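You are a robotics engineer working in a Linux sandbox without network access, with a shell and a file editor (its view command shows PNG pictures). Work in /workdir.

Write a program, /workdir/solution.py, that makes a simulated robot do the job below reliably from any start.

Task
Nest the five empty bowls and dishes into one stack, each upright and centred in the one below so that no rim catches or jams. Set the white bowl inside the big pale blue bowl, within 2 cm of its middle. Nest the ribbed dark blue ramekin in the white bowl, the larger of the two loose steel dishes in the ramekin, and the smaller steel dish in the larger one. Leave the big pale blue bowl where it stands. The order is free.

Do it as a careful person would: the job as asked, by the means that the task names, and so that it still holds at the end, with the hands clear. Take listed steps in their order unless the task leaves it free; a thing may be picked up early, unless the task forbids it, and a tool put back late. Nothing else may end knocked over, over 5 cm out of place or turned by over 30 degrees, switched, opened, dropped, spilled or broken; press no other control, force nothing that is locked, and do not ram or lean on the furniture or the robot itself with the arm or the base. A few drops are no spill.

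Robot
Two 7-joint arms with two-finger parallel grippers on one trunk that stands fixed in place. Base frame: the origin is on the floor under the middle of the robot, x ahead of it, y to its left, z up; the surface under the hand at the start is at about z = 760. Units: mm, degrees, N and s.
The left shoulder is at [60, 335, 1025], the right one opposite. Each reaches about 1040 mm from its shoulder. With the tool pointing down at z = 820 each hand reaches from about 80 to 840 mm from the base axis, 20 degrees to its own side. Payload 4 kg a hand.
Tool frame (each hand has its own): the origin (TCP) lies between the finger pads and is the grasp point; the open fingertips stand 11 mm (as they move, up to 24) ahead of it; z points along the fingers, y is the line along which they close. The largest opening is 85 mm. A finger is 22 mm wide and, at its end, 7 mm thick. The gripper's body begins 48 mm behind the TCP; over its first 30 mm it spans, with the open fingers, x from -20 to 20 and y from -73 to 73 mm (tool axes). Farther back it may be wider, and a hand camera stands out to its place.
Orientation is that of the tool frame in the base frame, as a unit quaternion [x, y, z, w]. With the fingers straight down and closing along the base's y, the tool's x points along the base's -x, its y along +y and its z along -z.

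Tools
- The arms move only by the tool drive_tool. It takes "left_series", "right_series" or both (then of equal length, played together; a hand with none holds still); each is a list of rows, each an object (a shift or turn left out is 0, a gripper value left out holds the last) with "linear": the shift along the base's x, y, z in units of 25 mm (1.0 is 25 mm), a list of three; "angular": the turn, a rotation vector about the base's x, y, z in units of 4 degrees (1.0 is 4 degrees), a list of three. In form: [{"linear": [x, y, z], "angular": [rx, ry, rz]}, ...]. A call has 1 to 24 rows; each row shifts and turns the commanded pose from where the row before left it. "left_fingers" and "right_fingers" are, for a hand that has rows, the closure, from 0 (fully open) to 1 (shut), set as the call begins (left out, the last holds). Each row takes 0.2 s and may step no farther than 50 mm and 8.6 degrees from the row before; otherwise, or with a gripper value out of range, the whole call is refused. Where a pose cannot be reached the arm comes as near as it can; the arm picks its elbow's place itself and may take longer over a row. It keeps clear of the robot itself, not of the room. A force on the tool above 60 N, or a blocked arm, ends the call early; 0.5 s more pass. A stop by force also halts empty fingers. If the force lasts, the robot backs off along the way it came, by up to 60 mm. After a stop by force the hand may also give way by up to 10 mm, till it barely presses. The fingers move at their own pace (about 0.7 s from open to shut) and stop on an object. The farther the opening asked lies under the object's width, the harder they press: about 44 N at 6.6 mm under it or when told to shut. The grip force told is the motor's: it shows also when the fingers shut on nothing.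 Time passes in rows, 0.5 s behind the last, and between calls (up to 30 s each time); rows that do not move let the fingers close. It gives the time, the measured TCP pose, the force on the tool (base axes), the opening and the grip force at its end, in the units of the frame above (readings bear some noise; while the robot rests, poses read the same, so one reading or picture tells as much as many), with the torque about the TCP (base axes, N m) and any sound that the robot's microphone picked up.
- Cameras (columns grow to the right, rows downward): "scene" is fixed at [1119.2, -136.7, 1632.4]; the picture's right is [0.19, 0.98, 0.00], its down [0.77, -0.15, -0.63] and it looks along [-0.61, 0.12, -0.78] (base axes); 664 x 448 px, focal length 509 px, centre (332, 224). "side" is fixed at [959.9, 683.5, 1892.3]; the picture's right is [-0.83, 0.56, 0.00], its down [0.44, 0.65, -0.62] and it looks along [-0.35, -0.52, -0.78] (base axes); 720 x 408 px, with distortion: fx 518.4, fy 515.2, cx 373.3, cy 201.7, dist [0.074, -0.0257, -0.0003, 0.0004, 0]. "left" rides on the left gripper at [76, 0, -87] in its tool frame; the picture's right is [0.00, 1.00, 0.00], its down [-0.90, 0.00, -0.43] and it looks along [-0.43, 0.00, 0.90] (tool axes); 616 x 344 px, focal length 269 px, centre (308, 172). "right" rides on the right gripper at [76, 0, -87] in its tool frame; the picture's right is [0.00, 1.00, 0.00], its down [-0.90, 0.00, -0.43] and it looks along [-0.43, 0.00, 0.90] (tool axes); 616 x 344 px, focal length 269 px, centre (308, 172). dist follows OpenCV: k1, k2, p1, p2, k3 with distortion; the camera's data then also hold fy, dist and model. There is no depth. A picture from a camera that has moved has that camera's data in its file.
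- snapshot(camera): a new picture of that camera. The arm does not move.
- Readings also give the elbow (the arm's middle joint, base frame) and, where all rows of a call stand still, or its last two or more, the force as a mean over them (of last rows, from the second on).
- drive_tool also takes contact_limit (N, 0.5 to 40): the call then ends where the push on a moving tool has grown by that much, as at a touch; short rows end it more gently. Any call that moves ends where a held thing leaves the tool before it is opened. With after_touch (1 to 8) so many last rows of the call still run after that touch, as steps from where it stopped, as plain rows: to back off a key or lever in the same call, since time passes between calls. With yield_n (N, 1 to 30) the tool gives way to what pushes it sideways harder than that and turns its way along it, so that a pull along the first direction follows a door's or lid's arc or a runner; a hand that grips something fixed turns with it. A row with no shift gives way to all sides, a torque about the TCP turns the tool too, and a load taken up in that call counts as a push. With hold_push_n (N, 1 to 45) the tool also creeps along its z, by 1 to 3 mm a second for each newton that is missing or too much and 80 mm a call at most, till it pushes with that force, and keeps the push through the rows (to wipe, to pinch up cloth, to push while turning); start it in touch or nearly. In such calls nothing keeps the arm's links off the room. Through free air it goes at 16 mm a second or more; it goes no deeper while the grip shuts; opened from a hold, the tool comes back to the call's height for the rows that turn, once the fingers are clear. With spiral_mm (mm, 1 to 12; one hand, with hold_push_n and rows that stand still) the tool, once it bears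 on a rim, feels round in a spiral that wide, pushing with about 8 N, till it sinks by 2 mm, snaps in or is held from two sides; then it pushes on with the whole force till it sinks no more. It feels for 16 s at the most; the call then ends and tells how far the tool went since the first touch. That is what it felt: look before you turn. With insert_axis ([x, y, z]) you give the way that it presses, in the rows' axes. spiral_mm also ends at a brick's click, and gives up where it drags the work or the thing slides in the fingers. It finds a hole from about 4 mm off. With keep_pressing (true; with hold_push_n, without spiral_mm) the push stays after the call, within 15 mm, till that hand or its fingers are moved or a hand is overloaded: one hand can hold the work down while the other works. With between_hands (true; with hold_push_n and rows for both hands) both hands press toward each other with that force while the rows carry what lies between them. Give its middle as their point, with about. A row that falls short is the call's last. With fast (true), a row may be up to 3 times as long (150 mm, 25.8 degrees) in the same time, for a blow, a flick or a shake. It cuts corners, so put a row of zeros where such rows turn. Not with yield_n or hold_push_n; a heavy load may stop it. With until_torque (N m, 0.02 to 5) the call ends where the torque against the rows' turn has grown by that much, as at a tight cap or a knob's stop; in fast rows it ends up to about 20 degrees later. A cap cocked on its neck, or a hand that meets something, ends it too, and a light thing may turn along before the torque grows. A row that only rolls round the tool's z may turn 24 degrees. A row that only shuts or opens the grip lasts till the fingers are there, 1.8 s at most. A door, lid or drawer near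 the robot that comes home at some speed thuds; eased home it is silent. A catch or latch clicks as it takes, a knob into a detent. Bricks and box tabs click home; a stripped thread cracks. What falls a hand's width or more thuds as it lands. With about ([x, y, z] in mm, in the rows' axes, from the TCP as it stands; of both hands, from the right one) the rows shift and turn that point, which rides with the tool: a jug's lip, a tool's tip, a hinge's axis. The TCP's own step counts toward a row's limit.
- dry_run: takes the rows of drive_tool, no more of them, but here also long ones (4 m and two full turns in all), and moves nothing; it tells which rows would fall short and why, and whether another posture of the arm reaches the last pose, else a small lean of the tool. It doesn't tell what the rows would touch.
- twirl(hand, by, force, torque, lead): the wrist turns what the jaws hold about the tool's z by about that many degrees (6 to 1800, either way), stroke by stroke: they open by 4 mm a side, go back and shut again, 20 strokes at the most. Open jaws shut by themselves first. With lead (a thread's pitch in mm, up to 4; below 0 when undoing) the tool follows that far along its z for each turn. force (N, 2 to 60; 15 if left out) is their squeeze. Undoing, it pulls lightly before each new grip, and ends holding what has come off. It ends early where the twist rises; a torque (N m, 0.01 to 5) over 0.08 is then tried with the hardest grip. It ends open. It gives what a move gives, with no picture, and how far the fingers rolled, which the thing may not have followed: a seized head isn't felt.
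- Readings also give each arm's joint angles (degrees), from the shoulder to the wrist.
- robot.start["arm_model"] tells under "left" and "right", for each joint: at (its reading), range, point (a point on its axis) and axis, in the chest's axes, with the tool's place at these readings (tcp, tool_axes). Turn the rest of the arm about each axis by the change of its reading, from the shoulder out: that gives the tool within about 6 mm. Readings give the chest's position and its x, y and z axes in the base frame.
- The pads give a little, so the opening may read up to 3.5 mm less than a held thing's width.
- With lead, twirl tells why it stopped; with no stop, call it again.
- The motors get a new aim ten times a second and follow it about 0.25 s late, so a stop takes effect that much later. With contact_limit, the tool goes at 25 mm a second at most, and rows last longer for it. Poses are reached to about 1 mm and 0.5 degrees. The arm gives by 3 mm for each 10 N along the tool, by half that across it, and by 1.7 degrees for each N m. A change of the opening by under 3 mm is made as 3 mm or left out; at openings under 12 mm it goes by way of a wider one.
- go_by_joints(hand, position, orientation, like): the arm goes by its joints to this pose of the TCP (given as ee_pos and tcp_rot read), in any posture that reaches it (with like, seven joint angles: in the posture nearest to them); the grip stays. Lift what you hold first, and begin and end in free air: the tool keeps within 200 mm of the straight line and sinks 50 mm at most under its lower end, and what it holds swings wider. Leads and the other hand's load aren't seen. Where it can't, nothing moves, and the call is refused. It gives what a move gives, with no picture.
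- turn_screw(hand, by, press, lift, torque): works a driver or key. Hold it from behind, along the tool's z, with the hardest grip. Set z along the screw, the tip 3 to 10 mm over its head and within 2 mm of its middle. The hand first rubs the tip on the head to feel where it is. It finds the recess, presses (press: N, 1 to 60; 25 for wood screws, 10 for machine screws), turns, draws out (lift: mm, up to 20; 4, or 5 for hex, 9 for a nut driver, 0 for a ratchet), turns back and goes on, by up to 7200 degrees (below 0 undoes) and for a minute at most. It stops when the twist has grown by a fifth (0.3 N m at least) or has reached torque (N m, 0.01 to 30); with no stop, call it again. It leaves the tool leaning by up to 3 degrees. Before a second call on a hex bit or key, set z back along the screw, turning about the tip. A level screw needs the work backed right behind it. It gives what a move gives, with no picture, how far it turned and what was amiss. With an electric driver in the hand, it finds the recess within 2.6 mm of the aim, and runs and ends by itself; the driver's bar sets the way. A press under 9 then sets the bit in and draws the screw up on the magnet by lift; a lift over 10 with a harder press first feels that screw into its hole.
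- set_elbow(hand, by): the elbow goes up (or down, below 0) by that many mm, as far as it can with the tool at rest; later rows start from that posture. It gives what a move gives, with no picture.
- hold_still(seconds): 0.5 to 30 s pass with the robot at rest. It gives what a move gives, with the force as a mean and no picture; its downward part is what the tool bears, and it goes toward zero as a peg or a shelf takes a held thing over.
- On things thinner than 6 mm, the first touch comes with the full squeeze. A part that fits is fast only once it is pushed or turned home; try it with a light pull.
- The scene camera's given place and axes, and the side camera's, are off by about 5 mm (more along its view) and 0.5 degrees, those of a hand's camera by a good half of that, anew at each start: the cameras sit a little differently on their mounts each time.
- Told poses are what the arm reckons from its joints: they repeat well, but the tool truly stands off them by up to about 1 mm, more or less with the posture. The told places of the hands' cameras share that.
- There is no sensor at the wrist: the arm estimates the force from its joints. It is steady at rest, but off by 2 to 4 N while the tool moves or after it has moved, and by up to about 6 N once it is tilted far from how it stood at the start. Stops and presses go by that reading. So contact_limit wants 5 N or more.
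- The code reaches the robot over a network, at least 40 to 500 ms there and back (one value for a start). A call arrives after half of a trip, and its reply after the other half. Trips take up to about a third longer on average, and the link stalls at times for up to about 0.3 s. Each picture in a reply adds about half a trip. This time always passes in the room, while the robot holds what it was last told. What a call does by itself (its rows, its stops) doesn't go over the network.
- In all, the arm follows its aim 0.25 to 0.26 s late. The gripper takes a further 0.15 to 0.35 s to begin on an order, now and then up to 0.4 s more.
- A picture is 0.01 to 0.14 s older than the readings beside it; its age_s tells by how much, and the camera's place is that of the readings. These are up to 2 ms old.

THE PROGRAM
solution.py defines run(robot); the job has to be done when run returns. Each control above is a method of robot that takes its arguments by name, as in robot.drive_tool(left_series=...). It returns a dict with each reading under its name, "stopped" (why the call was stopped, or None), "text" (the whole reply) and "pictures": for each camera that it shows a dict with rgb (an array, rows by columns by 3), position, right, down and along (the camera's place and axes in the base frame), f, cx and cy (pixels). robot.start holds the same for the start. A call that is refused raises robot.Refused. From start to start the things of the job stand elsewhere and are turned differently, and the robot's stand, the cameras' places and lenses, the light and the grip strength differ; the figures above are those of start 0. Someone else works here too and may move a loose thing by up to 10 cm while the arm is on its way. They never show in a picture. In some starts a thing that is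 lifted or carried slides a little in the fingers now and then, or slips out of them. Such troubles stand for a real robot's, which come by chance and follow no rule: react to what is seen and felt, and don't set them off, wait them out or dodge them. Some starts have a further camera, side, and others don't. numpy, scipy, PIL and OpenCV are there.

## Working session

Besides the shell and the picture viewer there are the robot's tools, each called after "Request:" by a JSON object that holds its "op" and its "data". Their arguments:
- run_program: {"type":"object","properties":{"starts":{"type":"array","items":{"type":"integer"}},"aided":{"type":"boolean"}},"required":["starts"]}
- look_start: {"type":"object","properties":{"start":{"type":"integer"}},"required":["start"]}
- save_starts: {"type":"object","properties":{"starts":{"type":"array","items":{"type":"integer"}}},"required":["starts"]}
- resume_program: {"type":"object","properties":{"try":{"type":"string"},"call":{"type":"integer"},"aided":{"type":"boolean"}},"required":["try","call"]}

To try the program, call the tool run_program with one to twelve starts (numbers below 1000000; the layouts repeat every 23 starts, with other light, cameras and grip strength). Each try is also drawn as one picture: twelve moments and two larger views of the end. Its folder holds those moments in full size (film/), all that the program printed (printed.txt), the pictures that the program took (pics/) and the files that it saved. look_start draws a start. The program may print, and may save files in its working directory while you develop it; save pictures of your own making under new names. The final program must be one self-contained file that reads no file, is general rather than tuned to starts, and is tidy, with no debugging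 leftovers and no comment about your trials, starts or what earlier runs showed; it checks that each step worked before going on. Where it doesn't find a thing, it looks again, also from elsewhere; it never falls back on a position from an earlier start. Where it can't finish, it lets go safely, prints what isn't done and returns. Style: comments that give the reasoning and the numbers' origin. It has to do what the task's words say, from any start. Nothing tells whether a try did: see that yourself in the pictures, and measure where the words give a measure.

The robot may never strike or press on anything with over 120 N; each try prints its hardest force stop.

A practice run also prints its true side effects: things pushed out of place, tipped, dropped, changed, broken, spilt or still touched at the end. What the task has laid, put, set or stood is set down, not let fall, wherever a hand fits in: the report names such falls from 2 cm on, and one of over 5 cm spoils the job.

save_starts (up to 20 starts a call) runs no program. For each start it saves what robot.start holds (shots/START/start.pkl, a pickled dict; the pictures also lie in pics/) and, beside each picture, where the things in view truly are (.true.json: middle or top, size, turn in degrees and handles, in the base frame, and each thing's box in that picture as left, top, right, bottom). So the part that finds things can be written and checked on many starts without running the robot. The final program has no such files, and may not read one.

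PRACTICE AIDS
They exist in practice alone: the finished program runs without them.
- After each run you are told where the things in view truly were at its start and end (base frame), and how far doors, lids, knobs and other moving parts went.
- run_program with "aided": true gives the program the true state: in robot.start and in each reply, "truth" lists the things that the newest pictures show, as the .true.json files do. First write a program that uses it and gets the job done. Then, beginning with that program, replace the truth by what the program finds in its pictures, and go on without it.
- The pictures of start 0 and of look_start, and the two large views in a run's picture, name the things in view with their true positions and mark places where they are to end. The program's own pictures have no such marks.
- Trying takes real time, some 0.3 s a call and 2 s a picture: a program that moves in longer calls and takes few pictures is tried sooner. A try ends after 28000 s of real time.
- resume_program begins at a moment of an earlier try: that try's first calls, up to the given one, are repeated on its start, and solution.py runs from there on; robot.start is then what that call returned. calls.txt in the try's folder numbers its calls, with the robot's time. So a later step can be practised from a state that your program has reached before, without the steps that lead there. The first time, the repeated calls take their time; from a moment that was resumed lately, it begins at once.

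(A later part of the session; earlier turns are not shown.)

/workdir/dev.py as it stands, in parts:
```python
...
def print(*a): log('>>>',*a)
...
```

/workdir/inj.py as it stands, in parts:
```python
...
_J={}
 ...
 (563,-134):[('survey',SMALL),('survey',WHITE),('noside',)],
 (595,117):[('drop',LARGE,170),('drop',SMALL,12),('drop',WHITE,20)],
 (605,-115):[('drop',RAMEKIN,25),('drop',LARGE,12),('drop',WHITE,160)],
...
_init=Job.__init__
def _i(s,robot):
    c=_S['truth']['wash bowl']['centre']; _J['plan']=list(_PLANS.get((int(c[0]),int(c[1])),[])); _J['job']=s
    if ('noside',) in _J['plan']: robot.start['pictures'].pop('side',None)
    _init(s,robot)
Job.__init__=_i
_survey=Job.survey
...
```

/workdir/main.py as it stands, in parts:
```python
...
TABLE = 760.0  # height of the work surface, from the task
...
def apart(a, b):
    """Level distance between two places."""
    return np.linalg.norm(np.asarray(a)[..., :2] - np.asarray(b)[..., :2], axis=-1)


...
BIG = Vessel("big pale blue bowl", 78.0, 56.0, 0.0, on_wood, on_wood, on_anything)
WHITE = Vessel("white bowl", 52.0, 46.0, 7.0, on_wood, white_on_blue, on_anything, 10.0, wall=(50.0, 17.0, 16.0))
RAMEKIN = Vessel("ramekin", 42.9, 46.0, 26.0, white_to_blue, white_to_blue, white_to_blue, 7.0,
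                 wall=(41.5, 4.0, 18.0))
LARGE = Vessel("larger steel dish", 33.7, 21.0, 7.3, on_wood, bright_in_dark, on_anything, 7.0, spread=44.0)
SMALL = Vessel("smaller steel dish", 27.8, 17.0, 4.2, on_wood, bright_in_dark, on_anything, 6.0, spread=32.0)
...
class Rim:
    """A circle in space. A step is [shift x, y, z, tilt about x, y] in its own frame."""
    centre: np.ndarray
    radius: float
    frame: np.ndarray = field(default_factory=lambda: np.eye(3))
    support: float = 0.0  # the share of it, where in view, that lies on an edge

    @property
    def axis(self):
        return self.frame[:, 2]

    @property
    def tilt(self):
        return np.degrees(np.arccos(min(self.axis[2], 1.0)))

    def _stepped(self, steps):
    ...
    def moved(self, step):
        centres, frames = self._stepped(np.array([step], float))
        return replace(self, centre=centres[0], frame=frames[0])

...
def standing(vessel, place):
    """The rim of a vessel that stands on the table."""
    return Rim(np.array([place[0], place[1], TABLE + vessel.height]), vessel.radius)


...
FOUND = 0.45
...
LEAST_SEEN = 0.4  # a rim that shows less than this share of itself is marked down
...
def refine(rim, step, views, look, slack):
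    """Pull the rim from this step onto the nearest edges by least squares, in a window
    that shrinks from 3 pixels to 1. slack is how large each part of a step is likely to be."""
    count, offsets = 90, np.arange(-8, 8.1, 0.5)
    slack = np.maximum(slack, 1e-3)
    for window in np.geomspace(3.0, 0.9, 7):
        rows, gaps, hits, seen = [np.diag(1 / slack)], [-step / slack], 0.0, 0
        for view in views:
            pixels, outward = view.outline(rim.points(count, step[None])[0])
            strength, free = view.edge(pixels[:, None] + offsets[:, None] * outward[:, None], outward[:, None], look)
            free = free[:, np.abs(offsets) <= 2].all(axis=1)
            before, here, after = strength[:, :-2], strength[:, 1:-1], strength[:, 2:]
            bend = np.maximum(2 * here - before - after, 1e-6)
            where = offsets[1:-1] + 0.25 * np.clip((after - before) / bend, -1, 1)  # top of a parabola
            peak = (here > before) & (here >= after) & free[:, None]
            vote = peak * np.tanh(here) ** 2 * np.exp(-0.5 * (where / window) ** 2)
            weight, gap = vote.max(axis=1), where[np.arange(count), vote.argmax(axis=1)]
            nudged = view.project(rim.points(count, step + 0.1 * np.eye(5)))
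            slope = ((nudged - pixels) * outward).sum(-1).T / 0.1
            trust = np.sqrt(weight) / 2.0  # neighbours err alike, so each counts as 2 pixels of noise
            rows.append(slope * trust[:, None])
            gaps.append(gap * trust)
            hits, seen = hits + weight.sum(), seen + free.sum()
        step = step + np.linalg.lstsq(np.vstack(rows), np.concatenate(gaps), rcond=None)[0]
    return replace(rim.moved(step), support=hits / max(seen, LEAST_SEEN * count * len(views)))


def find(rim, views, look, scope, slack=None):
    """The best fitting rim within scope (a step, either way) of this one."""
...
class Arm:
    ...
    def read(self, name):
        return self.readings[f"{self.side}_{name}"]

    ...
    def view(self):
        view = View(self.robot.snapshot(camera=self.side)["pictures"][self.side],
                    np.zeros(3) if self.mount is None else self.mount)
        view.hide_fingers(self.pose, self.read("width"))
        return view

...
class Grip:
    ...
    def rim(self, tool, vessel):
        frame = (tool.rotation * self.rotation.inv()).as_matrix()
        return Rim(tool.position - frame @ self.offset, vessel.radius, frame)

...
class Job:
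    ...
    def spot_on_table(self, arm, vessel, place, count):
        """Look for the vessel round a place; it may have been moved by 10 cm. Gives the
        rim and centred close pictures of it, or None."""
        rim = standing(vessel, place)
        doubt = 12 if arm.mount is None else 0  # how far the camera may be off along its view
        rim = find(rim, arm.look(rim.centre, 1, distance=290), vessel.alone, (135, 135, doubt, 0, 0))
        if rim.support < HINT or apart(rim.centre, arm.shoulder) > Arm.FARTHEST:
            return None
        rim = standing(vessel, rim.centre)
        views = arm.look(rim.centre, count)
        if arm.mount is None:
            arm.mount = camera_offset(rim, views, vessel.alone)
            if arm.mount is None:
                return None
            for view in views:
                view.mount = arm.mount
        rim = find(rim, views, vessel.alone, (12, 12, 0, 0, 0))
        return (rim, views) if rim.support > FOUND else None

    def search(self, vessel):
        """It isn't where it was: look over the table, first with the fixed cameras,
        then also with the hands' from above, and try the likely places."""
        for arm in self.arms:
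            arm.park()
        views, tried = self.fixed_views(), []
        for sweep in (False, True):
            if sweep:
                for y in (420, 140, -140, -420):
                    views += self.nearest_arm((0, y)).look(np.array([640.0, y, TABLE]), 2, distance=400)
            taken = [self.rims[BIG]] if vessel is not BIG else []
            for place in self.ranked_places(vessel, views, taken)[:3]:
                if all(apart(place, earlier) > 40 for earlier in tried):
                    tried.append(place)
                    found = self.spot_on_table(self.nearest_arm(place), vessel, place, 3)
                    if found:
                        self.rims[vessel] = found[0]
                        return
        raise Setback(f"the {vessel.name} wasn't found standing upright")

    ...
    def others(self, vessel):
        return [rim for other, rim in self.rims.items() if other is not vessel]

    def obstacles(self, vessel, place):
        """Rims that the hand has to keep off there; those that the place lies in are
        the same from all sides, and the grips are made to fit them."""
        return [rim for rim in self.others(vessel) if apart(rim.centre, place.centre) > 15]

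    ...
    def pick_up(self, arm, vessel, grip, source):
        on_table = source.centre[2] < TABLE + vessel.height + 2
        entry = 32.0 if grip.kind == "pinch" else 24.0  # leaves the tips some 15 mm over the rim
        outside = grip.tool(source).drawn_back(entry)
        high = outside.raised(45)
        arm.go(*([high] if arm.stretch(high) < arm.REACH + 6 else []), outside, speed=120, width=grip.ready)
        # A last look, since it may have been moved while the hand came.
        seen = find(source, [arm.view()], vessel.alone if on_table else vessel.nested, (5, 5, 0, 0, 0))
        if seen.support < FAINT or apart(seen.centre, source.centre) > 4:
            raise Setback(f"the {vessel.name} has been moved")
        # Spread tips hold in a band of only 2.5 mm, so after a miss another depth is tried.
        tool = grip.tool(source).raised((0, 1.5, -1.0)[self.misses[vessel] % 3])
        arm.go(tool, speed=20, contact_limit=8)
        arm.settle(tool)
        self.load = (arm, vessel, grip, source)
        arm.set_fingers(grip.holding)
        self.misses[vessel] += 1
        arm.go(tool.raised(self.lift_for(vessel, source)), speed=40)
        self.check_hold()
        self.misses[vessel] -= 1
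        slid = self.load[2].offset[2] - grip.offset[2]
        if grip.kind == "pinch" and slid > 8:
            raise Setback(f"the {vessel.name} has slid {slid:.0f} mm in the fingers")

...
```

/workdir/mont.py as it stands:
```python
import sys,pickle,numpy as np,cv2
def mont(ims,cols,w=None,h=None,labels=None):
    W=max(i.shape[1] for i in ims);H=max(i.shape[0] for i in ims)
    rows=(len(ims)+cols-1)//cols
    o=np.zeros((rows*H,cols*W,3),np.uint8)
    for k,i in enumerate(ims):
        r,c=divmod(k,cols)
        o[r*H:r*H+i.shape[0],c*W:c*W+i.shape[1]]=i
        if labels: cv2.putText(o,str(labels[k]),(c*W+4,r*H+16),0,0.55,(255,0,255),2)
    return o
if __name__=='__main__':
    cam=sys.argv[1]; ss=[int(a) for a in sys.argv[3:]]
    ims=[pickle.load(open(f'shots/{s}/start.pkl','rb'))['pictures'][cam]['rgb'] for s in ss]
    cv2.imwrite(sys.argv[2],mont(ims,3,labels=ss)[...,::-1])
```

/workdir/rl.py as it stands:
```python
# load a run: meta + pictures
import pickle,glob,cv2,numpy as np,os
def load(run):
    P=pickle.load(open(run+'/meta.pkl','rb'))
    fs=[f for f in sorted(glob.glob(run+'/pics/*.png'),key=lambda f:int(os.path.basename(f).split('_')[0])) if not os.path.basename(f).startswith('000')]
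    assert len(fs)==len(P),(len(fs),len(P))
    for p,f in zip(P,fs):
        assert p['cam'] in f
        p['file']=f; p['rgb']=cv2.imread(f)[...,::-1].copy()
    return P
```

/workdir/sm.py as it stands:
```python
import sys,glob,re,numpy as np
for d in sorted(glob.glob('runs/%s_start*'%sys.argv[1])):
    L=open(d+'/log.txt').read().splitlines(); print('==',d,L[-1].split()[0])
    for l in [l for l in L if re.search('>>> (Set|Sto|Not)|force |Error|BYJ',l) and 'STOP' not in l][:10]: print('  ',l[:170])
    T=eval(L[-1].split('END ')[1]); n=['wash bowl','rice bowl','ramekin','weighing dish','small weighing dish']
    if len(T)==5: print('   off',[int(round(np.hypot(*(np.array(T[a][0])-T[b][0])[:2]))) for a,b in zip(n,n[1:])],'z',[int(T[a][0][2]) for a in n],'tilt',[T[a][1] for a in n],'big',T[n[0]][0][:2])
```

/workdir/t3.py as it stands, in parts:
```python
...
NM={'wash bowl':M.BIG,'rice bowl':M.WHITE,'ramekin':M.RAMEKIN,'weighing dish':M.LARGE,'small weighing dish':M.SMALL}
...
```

```bash
cd /workdir && cat ov.py; cat t8.py | head -40; cut -c1-190 runs/014_start6/log.txt | sed -n 10,60p
```

```text
# overlay the finds of a run's pictures:  ov.py run n1 n2 ... -> v/a.png
import sys,rl,cv2,numpy as np,importlib
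from mont import mont
import main as M
def draw(p,finds,z=2,crop=True):
    v=M.View(p); im=cv2.resize(p['rgb'],None,fx=z,fy=z,interpolation=cv2.INTER_CUBIC); c=None
    for f in finds:
        m=np.asarray(f['mount'])
        if hasattr(v,'mount'): v.mount=m
        else: v.origin=np.array(p['position'])+m[:3]@v.axes
        px=(v.project(M.Rim(f['centre'],f['radius'],f['frame']).points(60)[0])+.5)*z
        for q in px: cv2.circle(im,(int(q[0]),int(q[1])),1,(255,0,0) if c is None else (0,255,0),-1)
        if c is None: c=px.mean(0)
    if crop and c is not None:
        x=int(np.clip(c[0]-300,0,im.shape[1]-600));y=int(np.clip(c[1]-250,0,im.shape[0]-500)); im=im[y:y+500,x:x+600]
    return im
if __name__=='__main__':
    ims=[];L=[]
    for a in sys.argv[1:]:
        if not a.isdigit(): P=rl.load(a if a.startswith('runs') else 'runs/'+a); continue
        for p in P:
            if p['n']==int(a): ims.append(draw(p,p.get('finds',[])));L.append('%s %s'%(a,p['tag']))
    cv2.imwrite('v/a.png',mont(ims,3,labels=L)[...,::-1])
# support of the in-hand fit when the hand is empty
import rl,glob,sys,numpy as np,main as M
from t3 import NM,view
res={}
for run in sorted(sum([glob.glob('runs/'+a) for a in sys.argv[1:]],[])):
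    for p in rl.load(run):
        if p['cam'] not in('left','right') or 'check_hold' in p['tag'] or not p.get('finds') and np.random.rand()<.6: continue
        h=p['cam']; pose=M.Pose(np.array(p['st'][h+'_ee_pos']),M.Rotation.from_quat(p['st'][h+'_tcp_rot']))
        if p['st'][h+'_width']>52 or 'pick' in p['tag']: continue
        for V in (M.LARGE,M.SMALL):
            g=next(M.grips(V,True)); v=view(p); v.hide_fingers(pose,g.holding)
            res.setdefault(V.name,[]).append(M.find(g.rim(pose,V),[v],V.held,*M.PLAY['within']).support)
for n,v in res.items(): print(n,len(v),np.percentile(v,[50,90,99,100]).round(2))
 32.2 #17   find pick_up rice bowl pic 7 x1 scope 5 sup 0.95 c [552.4 338.1 806. ] tilt 0.0 err [0.4 0.1 0. ] ttilt 0
 38.5 #21 settle [-0.3 -0.5 -0.2]
 40.5 #22 set_fingers 0 -> 5.9 g 42.3 F [0.5, -0.7, 0.9] z 814.2 roll 106 stretch 366
 42.4 #24    truth rice bowl -> [551.0, 338.0, 819.0] tilt 0
 42.4 #24   find check_hold rice bowl pic 8 x1 scope 8 sup 0.94 c [552.  338.7 841.7] tilt 0.6 err [ 1.1  0.9 -0.3] ttilt 0
 42.4 #24 check_hold pinch [-0.5 52.2  8.7] [16.7  0.4 -0.1]
 44.3 #26    truth rice bowl -> [562.0, 283.0, 819.0] tilt 1
 44.3 #26   find check_hold rice bowl pic 9 x1 scope 8 sup 0.91 c [562.9 283.5 842.2] tilt 0.1 err [0.9 0.5 0.2] ttilt 1
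 44.3 #26 check_hold pinch [-0.4 52.4  8.5] [16.7  0.4 -0.1]
 47.4 #27 >>> Set INJECT drop white bowl 20
 49.1 #28 set_fingers 14 -> 14.0 g 0.1 F [-0.1, 0.4, -0.2] z 883.8 roll 113 stretch 465
 50.9 #29 set_fingers 0 -> 0.0 g 35.7 F [0.0, 0.3, -0.3] z 883.7 roll 113 stretch 465
 50.9 #29 >>> Setback with the white bowl: the held thing left the tool.
 52.1 #31    truth rice bowl -> [590.0, 129.0, 790.0] tilt 0
 52.1 #31   find check_hold rice bowl pic 10 x1 scope 8 sup 0.06 c [592.1 140.2 876.7] tilt 3.4 err [ 2.  12.6 63.7] ttilt 0
 54.1 #32 set_fingers 12 -> 12.1 g 0.1 F [-0.1, 0.3, -0.2] z 883.7 roll 113 stretch 465
 58.9 #36   find spot_on_table wash bowl pic 11 x1 scope 135 sup 0.96 c [595.6 117.2 816. ] tilt 0.0 err [0.6 0.2 0. ] ttilt 0
 69.6 #42   find spot_on_table wash bowl pic 14 x3 scope 12 sup 0.89 c [595.6 117.3 816. ] tilt 0.0 err [0.6 0.3 0. ] ttilt 0
 69.6 #42 spot_on_table left mount [-0.2 -1.2 -0.7]
 69.6 #42   find in_stack rice bowl pic 14 x3 scope 12 sup 0.92 c [590.7 129.1 813.5] tilt 0.2 err [0.7 0.2 0.5] ttilt 0
 76.2 #45   find pick_up rice bowl pic 15 x1 scope 5 sup 0.86 c [590.2 128.8 813.5] tilt 0.2 err [ 0.2 -0.1  0.5] ttilt 0
 78.1 #46 STOP stopped in row 6 (left hand): the force on the tool changed by as much as was asked; the commanded pose now lies on the row's line, as far along as the tool got
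 78.1 #46 >>> Setback with the white bowl: stopped in row 6 (left hand): the force on the tool changed by as much as was asked; the commanded pose now lies on the row's line, as far along as
 81.2 #49   find spot_on_table wash bowl pic 16 x1 scope 135 sup 0.95 c [595.8 117.2 816. ] tilt 0.0 err [0.8 0.2 0. ] ttilt 0
 92.3 #55   find spot_on_table wash bowl pic 19 x3 scope 12 sup 0.88 c [595.7 117.5 816. ] tilt 0.0 err [ 0.7  0.5 -0. ] ttilt 0
 92.3 #55 spot_on_table left mount [-0.2 -1.2 -0.7]
 92.3 #55   find in_stack rice bowl pic 19 x3 scope 12 sup 0.91 c [590.8 129.2 813.3] tilt 0.5 err [0.9 0.4 0.3] ttilt 0
 98.8 #58   find pick_up rice bowl pic 20 x1 scope 5 sup 0.82 c [590.3 128.9 813.3] tilt 0.5 err [0.4 0.1 0.3] ttilt 0
100.6 #59 STOP stopped in row 6 (left hand): the force on the tool changed by as much as was asked; the commanded pose now lies on the row's line, as far along as the tool got
100.6 #59 >>> Setback with the white bowl: stopped in row 6 (left hand): the force on the tool changed by as much as was asked; the commanded pose now lies on the row's line, as far along as
103.8 #62   find spot_on_table wash bowl pic 21 x1 scope 135 sup 0.95 c [595.6 117.  816. ] tilt 0.0 err [0.6 0.  0. ] ttilt 0
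114.9 #68   find spot_on_table wash bowl pic 24 x3 scope 12 sup 0.89 c [595.5 117.4 816. ] tilt 0.0 err [0.5 0.4 0. ] ttilt 0
114.9 #68 spot_on_table left mount [-0.2 -1.2 -0.7]
114.9 #68   find in_stack rice bowl pic 24 x3 scope 12 sup 0.95 c [590.6 129.2 813.6] tilt 0.6 err [0.8 0.3 0.7] ttilt 0
121.5 #71   find pick_up rice bowl pic 25 x1 scope 5 sup 0.77 c [590.  128.7 813.6] tilt 0.6 err [ 0.2 -0.2  0.6] ttilt 0
123.3 #72 STOP stopped in row 6 (left hand): the force on the tool changed by as much as was asked; the commanded pose now lies on the row's line, as far along as the tool got
123.3 #72 >>> Setback with the white bowl: stopped in row 6 (left hand): the force on the tool changed by as much as was asked; the commanded pose now lies on the row's line, as far along as
126.5 #75   find spot_on_table wash bowl pic 26 x1 scope 135 sup 0.92 c [592.2 117.6 816. ] tilt 0.0 err [ 0.2 -0.4  0. ] ttilt 0
137.6 #81   find spot_on_table wash bowl pic 29 x3 scope 12 sup 0.87 c [592.2 118.1 816. ] tilt 0.0 err [0.2 0.1 0. ] ttilt 0
137.6 #81 spot_on_table left mount [-0.2 -1.2 -0.7]
137.6 #81   find in_stack rice bowl pic 29 x3 scope 12 sup 0.95 c [587.1 129.9 813.4] tilt 0.6 err [0.3 1.  0.4] ttilt 0
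144.1 #84   find pick_up rice bowl pic 30 x1 scope 5 sup 0.81 c [586.8 129.4 813.4] tilt 0.6 err [0.  0.5 0.4] ttilt 0
145.9 #85 STOP stopped in row 5 (left hand): the force on the tool changed by as much as was asked; the commanded pose now lies on the row's line, as far along as the tool got
145.9 #85 >>> Setback with the white bowl: stopped in row 5 (left hand): the force on the tool changed by as much as was asked; the commanded pose now lies on the row's line, as far along as
149.0 #88   find spot_on_table wash bowl pic 31 x1 scope 135 sup 0.94 c [592.6 117.9 816. ] tilt 0.0 err [ 0.6 -0.1  0. ] ttilt 0
160.1 #94   find spot_on_table wash bowl pic 34 x3 scope 12 sup 0.83 c [592.2 118.1 816. ] tilt 0.0 err [ 0.2  0.1 -0. ] ttilt 0
160.1 #94 spot_on_table left mount [-0.2 -1.2 -0.7]
160.1 #94   find in_stack rice bowl pic 34 x3 scope 12 sup 0.86 c [587.1 129.9 813.1] tilt 0.5 err [0.1 1.1 0.1] ttilt 0
166.7 #97   find pick_up rice bowl pic 35 x1 scope 5 sup 0.80 c [587.4 129.8 813.1] tilt 0.5 err [0.3 1.  0.1] ttilt 0
168.5 #98 STOP stopped in row 6 (left hand): the force on the tool changed by as much as was asked; the commanded pose now lies on the row's line, as far along as the tool got
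168.5 #98 >>> Setback with the white bowl: stopped in row 6 (left hand): the force on the tool changed by as much as was asked; the commanded pose now lies on the row's line, as far along as
```

```bash
cd /workdir && cp main.py main_v5_pre.py && python3 - <<'EOF'
s=open('main.py').read()
def rep(a,b,n=1):
    global s
    assert s.count(a)==n,(a,s.count(a))
    s=s.replace(a,b)
rep('''    support: float = 0.0  # the share of it, where in view, that lies on an edge
''','''    support: float = 0.0  # the share of it, where in view, that lies on an edge
    look: Callable = None  # the kind of edge that it was found by
''')
rep('''    return replace(rim.moved(step), support=hits / max(seen, LEAST_SEEN * count * len(views)))''',
'''    return replace(rim.moved(step), support=hits / max(seen, LEAST_SEEN * count * len(views)), look=look)''')
rep('''        rim = find(rim, views, vessel.alone, (12, 12, 0, 0, 0))
        return (rim, views) if rim.support > FOUND else None
''','''        upright = find(rim, views, vessel.alone, (12, 12, 0, 0, 0))
        if upright.support > FOUND:
            return upright, views
        # After a fall it may lean on another. A level ring found this way is some other thing's.
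        leaning = find(rim.moved([0, 0, 6, 0, 0]), views, vessel.held, (20, 20, 10, 35, 35))
        return (leaning, views) if leaning.support > FOUND + 0.1 and leaning.tilt > 5 else None
''')
rep('''        on_table = source.centre[2] < TABLE + vessel.height + 2
''','')
rep('''vessel.alone if on_table else vessel.nested, (5, 5, 0, 0, 0))''','''source.look, (5, 5, 0, 0, 0))''')
rep('''        """Rims that the hand has to keep off there; those that the place lies in are
        the same from all sides, and the grips are made to fit them."""
        return [rim for rim in self.others(vessel) if apart(rim.centre, place.centre) > 15]''',
'''        """Rims that the hand has to keep off there; those that the place is centred in
        are the same from all sides, and the grips are made to fit them."""
        return [rim for rim in self.others(vessel) if apart(rim.centre, place.centre) > 5]''')
rep('''on_anything, 10.0, wall=(50.0''','''on_anything, 14.0, wall=(50.0''')
rep('''wasn't found standing upright")''','''wasn't found")''')
open('main.py','w').write(s)
EOF
cat > t9.py <<'EOF'
# leaning fit: true case and false positives
import rl,glob,sys,numpy as np,main as M
from t3 import NM,view
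P={p['n']:p for p in rl.load('runs/014_start0')}
for ns in ([46,48],[94,96],[55,57,59]):
    vs=[view(P[n]) for n in ns]
    for lk in (M.WHITE.held,M.WHITE.alone):
        r=M.find(M.standing(M.WHITE,(540.4,52.5)).moved([0,0,6,0,0]),vs,lk,(20,20,10,35,35))
        print(ns,lk.__name__,round(r.support,2),r.centre.round(1),round(r.tilt,1),(r.centre-23*r.axis).round(1))
EOF
cat t3.py | head -20; python3 t9.py
```

```text
# radius vs mount from far + close views, all vessels on the table
import rl,glob,numpy as np,main as M
from dataclasses import replace
np.set_printoptions(precision=2,suppress=True)
NM={'wash bowl':M.BIG,'rice bowl':M.WHITE,'ramekin':M.RAMEKIN,'weighing dish':M.LARGE,'small weighing dish':M.SMALL}
def view(p):
    v=M.View(p); h=p['cam']; v.hide_fingers(M.Pose(np.array(p['st'][h+'_ee_pos']),M.Rotation.from_quat(p['st'][h+'_tcp_rot'])),p['st'][h+'_width']); return v
if __name__=='__main__':
  res={}
  for run in sorted(glob.glob('runs/009*')+glob.glob('runs/010*')):
    P=rl.load(run)
    for i,p in enumerate(P):
        for f in p.get('finds',[])[-1:]+p.get('finds',[])[:1]:
            if f['who']=='spot_on_table' and f['nv']>1 and f['sup']>.6:
                V=NM[f['n']]; ps=P[i-f['nv']:i+1]; r=M.standing(V,f['centre'])
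                fits=[M.find(r,[view(q)],V.alone,(12,12,14,0,0)) for q in ps]
                if min(x.support for x in fits)<.5: continue
                d=np.array([np.array(q['position'])[2]-r.centre[2] for q in ps]); z=np.array([x.centre[2]-r.centre[2] for x in fits])
                k=(z[0]-z[1:].mean())/(d[0]-d[1:].mean())
                res.setdefault(f['n'],[]).append(V.radius/(1-k)); break
[46, 48] on_anything 0.39 [540.2  55.9 809.9] 27.1 [544.8  46.4 789.4]
[46, 48] on_wood 0.49 [542.3  56.8 815.1] 16.3 [540.9  50.5 793. ]
[94, 96] on_anything 0.38 [540.4  59.9 813. ] 31.6 [542.1  48.  793.5]
[94, 96] on_wood 0.4 [540.1  60.2 813.8] 32.5 [542.   48.  794.4]
[55, 57, 59] on_anything 0.91 [540.3  53.  811.4] 17.9 [543.1  46.6 789.5]
[55, 57, 59] on_wood 0.78 [540.4  52.9 811.7] 17.4 [543.   46.6 789.8]
```

```bash
cd /workdir && cat > t9.py <<'EOF'
# leaning fit: true case and false positives
import rl,glob,sys,numpy as np,main as M
from t3 import NM,view
P={p['n']:p for p in rl.load('runs/014_start0')}
for ns in ([46,48],[94,96]):
    vs=[view(P[n]) for n in ns]
    for v in vs: v.mount=np.array([-0.2,3.6,4.4])
    for lk in (M.WHITE.held,M.WHITE.alone):
        r=M.find(M.standing(M.WHITE,(540.4,52.5)).moved([0,0,6,0,0]),vs,lk,(20,20,10,35,35))
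        print(ns,lk.__name__,round(r.support,2),r.centre.round(1),round(r.tilt,1),(r.centre-23*r.axis).round(1))
# false positives: every close look, for every other vessel
import collections
res=collections.defaultdict(list)
for run in sorted(glob.glob('runs/013*')):
    P=rl.load(run)
    for i,p in enumerate(P):
        for f in p.get('finds',[]):
            if f['who']=='spot_on_table' and f['nv']>1 and f['sup']>.6:
                if np.random.rand()<.5: continue
                vs=[view(q) for q in P[i-f['nv']+1:i+1]]
                for v in vs: v.mount=np.array(f['mount'])
                for V in M.STACK:
                    if V is NM[f['n']]: continue
                    r=M.find(M.standing(V,f['centre']).moved([0,0,6,0,0]),vs,V.held,(20,20,10,35,35))
                    res[(f['n'],V.name)].append((round(r.support,2),round(r.tilt)))
for k,v in res.items(): print(k,sorted(v)[-3:])
EOF
time python3 t9.py
```

```text
[46, 48] on_anything 0.91 [540.6  51.8 811.6] 17.9 [543.5  45.3 789.7]
[46, 48] on_wood 0.82 [540.6  51.7 812. ] 17.6 [543.4  45.4 790.1]
[94, 96] on_anything 0.94 [540.6  51.8 811.4] 18.0 [543.5  45.3 789.5]
[94, 96] on_wood 0.81 [540.7  51.8 811.9] 17.7 [543.4  45.3 790. ]
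('wash bowl', 'white bowl') [(np.float64(0.97), 0), (np.float64(0.98), 0), (np.float64(0.98), 0)]
('wash bowl', 'ramekin') [(np.float64(0.89), 1), (np.float64(0.9), 1), (np.float64(0.93), 1)]
('wash bowl', 'larger steel dish') [(np.float64(0.39), 30), (np.float64(0.41), 33), (np.float64(0.49), 2)]
('wash bowl', 'smaller steel dish') [(np.float64(0.38), 30), (np.float64(0.38), 36), (np.float64(0.4), 37)]
('rice bowl', 'big pale blue bowl') [(np.float64(0.21), 34)]
('rice bowl', 'ramekin') [(np.float64(0.0), 7)]
('rice bowl', 'larger steel dish') [(np.float64(0.2), 54)]
('rice bowl', 'smaller steel dish') [(np.float64(0.13), 17)]
('ramekin', 'big pale blue bowl') [(np.float64(0.15), 22), (np.float64(0.17), 33)]
('ramekin', 'white bowl') [(np.float64(0.38), 21), (np.float64(0.38), 21)]
('ramekin', 'larger steel dish') [(np.float64(0.27), 22), (np.float64(0.28), 18)]
('ramekin', 'smaller steel dish') [(np.float64(0.16), 52), (np.float64(0.23), 47)]
('weighing dish', 'big pale blue bowl') [(np.float64(0.09), 38), (np.float64(0.1), 50)]
('weighing dish', 'white bowl') [(np.float64(0.14), 51), (np.float64(0.21), 39)]
('weighing dish', 'ramekin') [(np.float64(0.0), 17), (np.float64(0.0), 23)]
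('weighing dish', 'smaller steel dish') [(np.float64(0.42), 24), (np.float64(0.44), 26)]
('small weighing dish', 'big pale blue bowl') [(np.float64(0.09), 35), (np.float64(0.1), 29), (np.float64(0.12), 20)]
('small weighing dish', 'white bowl') [(np.float64(0.16), 38), (np.float64(0.18), 45), (np.float64(0.2), 48)]
('small weighing dish', 'ramekin') [(np.float64(0.03), 47), (np.float64(0.05), 11), (np.float64(0.05), 19)]
('small weighing dish', 'larger steel dish') [(np.float64(0.26), 29), (np.float64(0.32), 27), (np.float64(0.35), 31)]
real	1m56.112s
user	1m52.915s
sys	0m3.528s
```

```bash
cd /workdir && python3 - <<'EOF'
import json,glob
for s in range(23):
    f=glob.glob(f'shots/{s}/pics/*scene*.true.json') or glob.glob(f'shots/{s}/*scene*.true.json')
    T=json.load(open(f[0]))
    T=T if isinstance(T,list) else T.get('things',T)
    d={t['name']:t.get('centre') for t in T}
    print(s,[tuple(int(x) for x in d[n][:2]) if d.get(n) else None for n in ['wash bowl','rice bowl','ramekin','weighing dish','small weighing dish']])
EOF
```

```text
0 [(573, -69), (545, 153), (593, -398), (684, 335), (682, -241)]
1 [(623, -52), (664, 110), (630, -434), (643, 433), (720, -212)]
2 [(560, -24), (629, 165), (568, -421), (726, 358), (671, -314)]
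3 [(650, 0), (593, 166), (700, -281), (680, 303), (545, -145)]
4 [(566, 19), (607, 198), (611, -172), (698, 335), (682, -337)]
5 [(632, -49), (571, 207), (658, -222), (676, 386), (616, -387)]
6 [(595, 117), (552, 338), (578, -402), (732, 367), (660, -236)]
7 [(596, -36), (660, 217), (596, -496), (809, 255), (720, -200)]
8 [(534, -106), (572, 321), (489, -380), (705, 420), (670, -200)]
9 [(605, -115), (606, 117), (707, -265), (575, 257), (574, -424)]
10 [(563, -134), (610, 172), (630, -406), (607, 342), (619, -287)]
11 [(563, -65), (567, 121), (712, -371), (729, 233), (579, -281)]
12 [(621, -6), (583, 353), (694, -337), (664, 154), (667, -162)]
13 [(649, 36), (598, 233), (571, -421), (531, 378), (695, -179)]
14 [(610, 26), (510, 367), (548, -206), (609, 205), (673, -199)]
15 [(674, -49), (688, 293), (596, -317), (748, 155), (732, -348)]
16 [(536, -93), (553, 101), (545, -516), (664, 267), (522, -328)]
17 [(598, -31), (555, 229), (544, -294), (582, 416), (673, -371)]
18 [(541, -56), (491, 198), (477, -426), (632, 320), (536, -290)]
19 [(609, 22), (684, 235), (593, -157), (714, 423), (721, -313)]
20 [(608, -27), (553, 170), (595, -243), (633, 290), (710, -274)]
21 [None, (708, 428), (740, -330), (932, 254), (618, -254)]
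22 [(650, 0), (599, 154), (603, -304), (573, 343), (607, -152)]
```

```bash
cd /workdir && python3 - <<'EOF'
s=open('inj.py').read()
s=s.replace(""" (595,117):[('drop',LARGE,170),('drop',SMALL,12),('drop',WHITE,20)],""",""" (595,117):[('drop',WHITE,20),('strict',)],
 (560,-24):[('drop',WHITE,100),('drop',RAMEKIN,100)],
 (566,19):[('drop',WHITE,50),('drop',RAMEKIN,50)],
 (632,-49):[('drop',WHITE,35),('drop',RAMEKIN,75)],""")
s=s.replace("""    _init(s,robot)
""","""    if ('strict',) in _J['plan']: object.__setattr__(WHITE,'off_centre',9.0)
    _init(s,robot)
""")
open('inj.py','w').write(s)
EOF
cat main.py dev.py inj.py > solution.py
```

```text
(no output)
```

Request:
{"op": "run_program", "data": {"starts": [0,6,2,4,5], "aided": true}}

```text
start 0: the program ran to its end; ended at 456 s after 260 calls; force stops 0; side effects: none; picture: runs/015_start0/film.png
truly, at the start (base frame, mm): rice bowl middle [545.0, 153.0, 783.0], turned -11.0 degrees; wash bowl top [573.0, -69.0, 767.0], turned 153.0 degrees; ramekin middle [593.0, -398.0, 783.0], turned -64.0 degrees; weighing dish middle [684.0, 335.0, 771.0], turned -124.0 degrees; small weighing dish middle [682.0, -241.0, 768.0], turned -134.0 degrees; wash bowl middle [573.0, -69.0, 788.0], turned 153.0 degrees; tester slider middle [794.0, -387.0, 777.0], slid to 0.0 (shut 0.0, open 20.0)
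truly, at the end (base frame, mm): rice bowl middle [574.0, -69.0, 790.0], turned 168.0 degrees; wash bowl top [573.0, -69.0, 767.0], turned 152.0 degrees; ramekin middle [573.0, -69.0, 815.0], turned -16.0 degrees; weighing dish middle [573.0, -71.0, 811.0], turned -154.0 degrees; small weighing dish middle [573.0, -70.0, 813.0], turned -119.0 degrees
truly, parts that move: tester slider slides from 0 (shut) to 20 (open) mm: 0 at the start, 0 to 0 on the way, 0 at the end; tare key slides from 0 (shut) to 1 (open) mm: -0 at the start, -0 to -0 on the way, -0 at the end; mode key slides from 0 (shut) to 1 (open) mm: -0 at the start, -0 to -0 on the way, -0 at the end; power key slides from 0 (shut) to 1 (open) mm: -0 at the start, -0 to -0 on the way, -0 at the end; left work table drawer slides from 0 (shut) to 661 (open) mm: 0 at the start, 0 to 0 on the way, 0 at the end; right work table drawer slides from 0 (shut) to 661 (open) mm: 0 at the start, 0 to 0 on the way, 0 at the end; case hook turns from 0 (shut) to 70 (open) degrees: 0 at the start, 0 to 0 on the way, 0 at the end; tester needle turns from -44 (shut) to 46 (open) degrees: -44 at the start, -44 to -44 on the way, -44 at the end

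start 6: the program ran to its end; ended at 361 s after 213 calls; force stops 0; side effects: none; picture: runs/015_start6/film.png
truly, at the start (base frame, mm): rice bowl middle [552.0, 338.0, 783.0], turned -144.0 degrees; wash bowl top [595.0, 117.0, 767.0], turned -128.0 degrees; ramekin middle [578.0, -402.0, 783.0], turned 138.0 degrees; weighing dish middle [732.0, 367.0, 771.0], turned 17.0 degrees; small weighing dish middle [660.0, -236.0, 768.0], turned -169.0 degrees; wash bowl middle [595.0, 117.0, 788.0], turned -128.0 degrees; teaspoon middle [850.0, 420.0, 767.0], turned -82.0 degrees; tester slider middle [794.0, -387.0, 777.0], slid to 0.0 (shut 0.0, open 20.0); calibration weight middle [896.0, -179.0, 795.0], turned -74.0 degrees
truly, at the end (base frame, mm): rice bowl middle [597.0, 115.0, 790.0], turned 125.0 degrees; wash bowl top [595.0, 117.0, 767.0], turned -128.0 degrees; ramekin middle [597.0, 115.0, 815.0], turned -103.0 degrees; weighing dish middle [596.0, 114.0, 811.0], turned -13.0 degrees; small weighing dish middle [596.0, 114.0, 813.0], turned -137.0 degrees
truly, parts that move: tester slider slides from 0 (shut) to 20 (open) mm: 0 at the start, 0 to 0 on the way, 0 at the end; tare key slides from 0 (shut) to 1 (open) mm: -0 at the start, -0 to -0 on the way, -0 at the end; mode key slides from 0 (shut) to 1 (open) mm: -0 at the start, -0 to -0 on the way, -0 at the end; power key slides from 0 (shut) to 1 (open) mm: -0 at the start, -0 to -0 on the way, -0 at the end; weight case lid turns from 0 (shut) to 92 (open) degrees: -0 at the start, -0 to -0 on the way, -0 at the end; case hook turns from 0 (shut) to 70 (open) degrees: 0 at the start, 0 to 0 on the way, 0 at the end; tester needle turns from -44 (shut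) to 46 (open) degrees: -44 at the start, -44 to -44 on the way, -44 at the end

start 2: the program ran to its end; ended at 449 s after 266 calls; force stops 0; side effects: none; picture: runs/015_start2/film.png
truly, at the start (base frame, mm): rice bowl middle [629.0, 165.0, 783.0], turned 23.0 degrees; wash bowl top [560.0, -24.0, 767.0], turned 176.0 degrees; ramekin middle [568.0, -421.0, 783.0], turned -12.0 degrees; weighing dish middle [726.0, 358.0, 771.0], turned 168.0 degrees; small weighing dish middle [671.0, -314.0, 768.0], turned 177.0 degrees; wash bowl middle [560.0, -24.0, 788.0], turned 176.0 degrees
truly, at the end (base frame, mm): rice bowl middle [559.0, -25.0, 790.0], turned 58.0 degrees; wash bowl top [560.0, -27.0, 767.0], turned 175.0 degrees; ramekin middle [559.0, -24.0, 815.0], turned 132.0 degrees; weighing dish middle [558.0, -24.0, 811.0], turned 139.0 degrees; small weighing dish middle [558.0, -25.0, 813.0], turned -151.0 degrees
truly, parts that move: tare key slides from 0 (shut) to 1 (open) mm: -0 at the start, -0 to -0 on the way, -0 at the end; mode key slides from 0 (shut) to 1 (open) mm: -0 at the start, -0 to -0 on the way, -0 at the end; power key slides from 0 (shut) to 1 (open) mm: -0 at the start, -0 to -0 on the way, -0 at the end; tester slider slides from 0 (shut) to 20 (open) mm: 0 at the start, 0 to 0 on the way, 0 at the end; left work table drawer slides from 0 (shut) to 661 (open) mm: 0 at the start, 0 to 0 on the way, 0 at the end; weight case lid turns from 0 (shut) to 92 (open) degrees: -0 at the start, -0 to -0 on the way, -0 at the end; case hook turns from 0 (shut) to 70 (open) degrees: 0 at the start, 0 to 0 on the way, 0 at the end; tester needle turns from -44 (shut) to 46 (open) degrees: -44 at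 the start, -44 to -44 on the way, -44 at the end

start 4: the program ran to its end; ended at 828 s after 347 calls; force stops 0; side effects: none; picture: runs/015_start4/film.png
truly, at the start (base frame, mm): rice bowl middle [607.0, 198.0, 783.0], turned -140.0 degrees; wash bowl top [566.0, 19.0, 767.0], turned -86.0 degrees; ramekin middle [611.0, -172.0, 783.0], turned 132.0 degrees; weighing dish middle [698.0, 335.0, 771.0], turned -127.0 degrees; small weighing dish middle [682.0, -337.0, 768.0], turned 70.0 degrees; wash bowl middle [566.0, 19.0, 788.0], turned -86.0 degrees
truly, at the end (base frame, mm): rice bowl middle [564.0, 31.0, 790.0], turned -129.0 degrees; wash bowl top [566.0, 18.0, 767.0], turned -86.0 degrees; ramekin middle [585.0, -27.0, 838.0], turned -177.0 degrees; weighing dish middle [698.0, 335.0, 771.0], turned -127.0 degrees; small weighing dish middle [682.0, -337.0, 768.0], turned 70.0 degrees
truly, parts that move: tare key slides from 0 (shut) to 1 (open) mm: -0 at the start, -0 to -0 on the way, -0 at the end; mode key slides from 0 (shut) to 1 (open) mm: -0 at the start, -0 to -0 on the way, -0 at the end; power key slides from 0 (shut) to 1 (open) mm: -0 at the start, -0 to -0 on the way, -0 at the end; tester slider slides from 0 (shut) to 20 (open) mm: 0 at the start, 0 to 0 on the way, 0 at the end; left work table drawer slides from 0 (shut) to 661 (open) mm: 0 at the start, 0 to 0 on the way, 0 at the end; case hook turns from 0 (shut) to 70 (open) degrees: 0 at the start, 0 to 0 on the way, 0 at the end; left balance pan turns from 0 (shut) to 8 (open) degrees: 0 at the start, 0 to 0 on the way, 0 at the end; balance beam turns from 0 (shut) to 6 (open) degrees: -0 at the start, -0 to -0 on the way, -0 at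 the end

start 5: the program ran to its end; ended at 719 s after 362 calls; force stops 0; side effects: ramekin tipped; picture: runs/015_start5/film.png
truly, at the start (base frame, mm): rice bowl middle [571.0, 207.0, 783.0], turned 90.0 degrees; wash bowl top [632.0, -49.0, 767.0], turned -125.0 degrees; ramekin middle [658.0, -222.0, 783.0], turned 82.0 degrees; weighing dish middle [676.0, 386.0, 771.0], turned -103.0 degrees; small weighing dish middle [616.0, -387.0, 768.0], turned -111.0 degrees; wash bowl middle [632.0, -49.0, 788.0], turned -125.0 degrees
truly, at the end (base frame, mm): rice bowl middle [623.0, -45.0, 790.0], turned 102.0 degrees; wash bowl top [632.0, -49.0, 767.0], turned -126.0 degrees; ramekin middle [588.0, -152.0, 806.0], turned 75.0 degrees; weighing dish middle [676.0, 386.0, 771.0], turned -103.0 degrees; small weighing dish middle [616.0, -387.0, 768.0], turned -111.0 degrees
truly, parts that move: tare key slides from 0 (shut) to 1 (open) mm: -0 at the start, -0 to -0 on the way, -0 at the end; mode key slides from 0 (shut) to 1 (open) mm: -0 at the start, -0 to -0 on the way, -0 at the end; power key slides from 0 (shut) to 1 (open) mm: -0 at the start, -0 to -0 on the way, -0 at the end; tester slider slides from 0 (shut) to 20 (open) mm: 0 at the start, 0 to 0 on the way, 0 at the end; left work table drawer slides from 0 (shut) to 661 (open) mm: 0 at the start, 0 to 0 on the way, 0 at the end; case hook turns from 0 (shut) to 70 (open) degrees: 0 at the start, 0 to 0 on the way, 0 at the end; weight case lid turns from 0 (shut) to 92 (open) degrees: -0 at the start, -0 to -0 on the way, -0 at the end; left balance pan turns from 0 (shut) to 8 (open) degrees: 0 at the start, 0 to 0 on the way, 0 at the end
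```

```bash
cd /workdir && cp main.py solution.py; python3 sm.py 015; grep -n "truth\|>>>\|in_stack\|STOP" runs/015_start4/log.txt | cut -c1-200 | head -50
```

```text
== runs/015_start0 456.3
    50.4 #27 >>> Set INJECT drop white bowl 75
    54.1 #29 >>> Setback with the white bowl: the held thing left the tool.
   181.3 #103 >>> Set INJECT drop ramekin 0
   184.9 #105 >>> Setback with the ramekin: the held thing left the tool.
   285.7 #162 >>> Setback with the larger steel dish: the larger steel dish has been moved.
   off [1, 1, 2, 1] z [788, 790, 815, 811, 813] tilt [0, 0, 2, 2, 2] big [573.0, -69.0]
== runs/015_start2 448.9
    44.9 #25 >>> Set INJECT drop white bowl 100
    48.8 #27 >>> Setback with the white bowl: the held thing left the tool.
   178.3 #105 >>> Set INJECT drop ramekin 100
   181.6 #107 >>> Setback with the ramekin: the held thing left the tool.
   off [2, 1, 1, 1] z [788, 790, 815, 811, 813] tilt [0, 0, 1, 1, 1] big [560.0, -27.0]
== runs/015_start4 827.3
    52.6 #22 >>> Set INJECT drop white bowl 50
    56.9 #24 >>> Setback with the white bowl: the held thing left the tool.
   144.3 #65 >>> Set INJECT drop ramekin 50
   148.6 #67 >>> Setback with the ramekin: the held thing left the tool.
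   244.2 #109 >>> Setback with the ramekin: the ramekin wasn't found.
   340.6 #149 >>> Setback with the ramekin: the ramekin wasn't found.
   434.5 #188 >>> Setback with the ramekin: the ramekin wasn't found.
   523.8 #225 >>> Setback with the ramekin: the ramekin wasn't found.
   617.9 #264 >>> Setback with the ramekin: the ramekin wasn't found.
   724.5 #306 >>> Setback with the ramekin: the ramekin wasn't found.
   off [13, 62, 379, 672] z [788, 790, 838, 771, 768] tilt [0, 0, 5, 0, 0] big [566.0, 18.0]
== runs/015_start5 718.7
    50.3 #26 >>> Set INJECT drop white bowl 35
    53.9 #28 >>> Setback with the white bowl: the held thing left the tool.
   106.3 #58 >>> Setback with the ramekin: the ramekin has been moved.
   149.7 #83 >>> Set INJECT drop ramekin 75
   153.1 #85 >>> Setback with the ramekin: the held thing left the tool.
   251.9 #136 >>> Setback with the ramekin: the ramekin wasn't found.
   344.8 #181 >>> Setback with the ramekin: the ramekin wasn't found.
   436.9 #226 >>> Setback with the ramekin: the ramekin wasn't found.
   529.9 #271 >>> Setback with the ramekin: the ramekin wasn't found.
   622.0 #316 >>> Setback with the ramekin: the ramekin wasn't found.
   off [10, 113, 545, 775] z [788, 790, 806, 771, 768] tilt [0, 0, 52, 0, 0] big [632.0, -49.0]
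== runs/015_start6 361.0
    48.4 #27 >>> Set INJECT drop white bowl 20
    51.9 #29 >>> Setback with the white bowl: the held thing left the tool.
   off [3, 0, 1, 0] z [788, 790, 815, 811, 813] tilt [0, 0, 2, 2, 2] big [595.0, 117.0]
13: 48.8 #21    truth rice bowl -> [606.0, 198.0, 818.0] tilt 0
16: 52.6 #22 >>> Set INJECT drop white bowl 50
19: 56.9 #24 >>> Setback with the white bowl: the held thing left the tool.
20: 58.3 #26    truth rice bowl -> [564.0, 31.0, 790.0] tilt 0
29: 86.7 #38   find in_stack rice bowl pic 13 x3 scope 12 sup 0.91 c [565.7  29.8 813. ] tilt 0.5 err [ 1.8 -1.   0. ] ttilt 0
30: 86.7 #38 >>> The white bowl sits in the big pale blue bowl.
34:109.3 #47   find in_stack rice bowl pic 17 x3 scope 12 sup 0.95 c [564.4  30.6 813.6] tilt 0.4 err [ 0.5 -0.3  0.6] ttilt 0
41:138.3 #62    truth ramekin -> [612.0, -172.0, 820.0] tilt 1
44:141.0 #64    truth ramekin -> [603.0, -138.0, 819.0] tilt 1
47:144.3 #65 >>> Set INJECT drop ramekin 50
50:148.6 #67 >>> Setback with the ramekin: the held thing left the tool.
51:150.1 #69    truth ramekin -> [580.0, -27.0, 838.0] tilt 7
54:164.9 #75    truth ramekin -> [585.0, -27.0, 838.0] tilt 5
58:178.2 #81   find in_stack ramekin pic 28 x3 scope 12 sup 0.18 c [557.   22.  844.6] tilt 4.9 err [-26.3  50.  -16.3] ttilt 5
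59:178.2 #81   find in_stack ramekin pic 28 x3 scope 45 sup 0.28 c [554.2  36.5 827.4] tilt 21.4 err [-23.8  59.  -32. ] ttilt 5
68:244.2 #109 >>> Setback with the ramekin: the ramekin wasn't found.
72:266.3 #118   find in_stack ramekin pic 46 x3 scope 12 sup 0.18 c [557.4  22.6 844.5] tilt 4.5 err [-26.1  50.5 -16.4] ttilt 5
73:266.3 #118   find in_stack ramekin pic 46 x3 scope 45 sup 0.27 c [557.4  41.2 827.3] tilt 22.7 err [-22.7  60.8 -31.9] ttilt 5
84:340.6 #149 >>> Setback with the ramekin: the ramekin wasn't found.
88:359.8 #157   find in_stack ramekin pic 65 x3 scope 12 sup 0.26 c [557.9  37.8 828.5] tilt 18.3 err [-22.4  59.3 -31.4] ttilt 5
89:359.8 #157   find in_stack ramekin pic 65 x3 scope 45 sup 0.27 c [558.1  40.  827.6] tilt 20.7 err [-22.4  60.3 -31.9] ttilt 5
100:434.5 #188 >>> Setback with the ramekin: the ramekin wasn't found.
104:453.6 #196   find in_stack ramekin pic 84 x3 scope 12 sup 0.17 c [557.4  22.6 844.3] tilt 5.3 err [-25.8  50.7 -16.6] ttilt 5
105:453.6 #196   find in_stack ramekin pic 84 x3 scope 45 sup 0.28 c [554.3  35.9 827.4] tilt 20.6 err [-23.6  59.1 -32.1] ttilt 5
114:523.8 #225 >>> Setback with the ramekin: the ramekin wasn't found.
118:542.9 #233   find in_stack ramekin pic 102 x3 scope 12 sup 0.18 c [557.2  22.7 844.3] tilt 4.9 err [-26.   50.6 -16.6] ttilt 5
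119:542.9 #233   find in_stack ramekin pic 102 x3 scope 45 sup 0.27 c [554.2  36.5 827.5] tilt 21.7 err [-23.5  59.3 -31.9] ttilt 5
130:617.9 #264 >>> Setback with the ramekin: the ramekin wasn't found.
134:637.2 #272   find in_stack ramekin pic 121 x3 scope 12 sup 0.18 c [557.7  23.2 844.4] tilt 5.4 err [-25.5  51.3 -16.5] ttilt 5
135:637.2 #272   find in_stack ramekin pic 121 x3 scope 45 sup 0.29 c [555.9  38.5 828. ] tilt 20.9 err [-22.9  60.1 -31.5] ttilt 5
146:724.5 #306 >>> Setback with the ramekin: the ramekin wasn't found.
150:746.8 #315   find in_stack ramekin pic 140 x3 scope 12 sup 0.18 c [557.1  22.9 844.5] tilt 5.0 err [-26.2  50.9 -16.4] ttilt 5
151:746.8 #315   find in_stack ramekin pic 140 x3 scope 45 sup 0.28 c [554.2  36.9 827.6] tilt 21.6 err [-23.4  59.6 -31.8] ttilt 5
162:822.6 #346 >>> Setback with the ramekin: the ramekin wasn't found.
163:827.3 #347 >>> Not nested: ramekin, larger steel dish, smaller steel dish.
```

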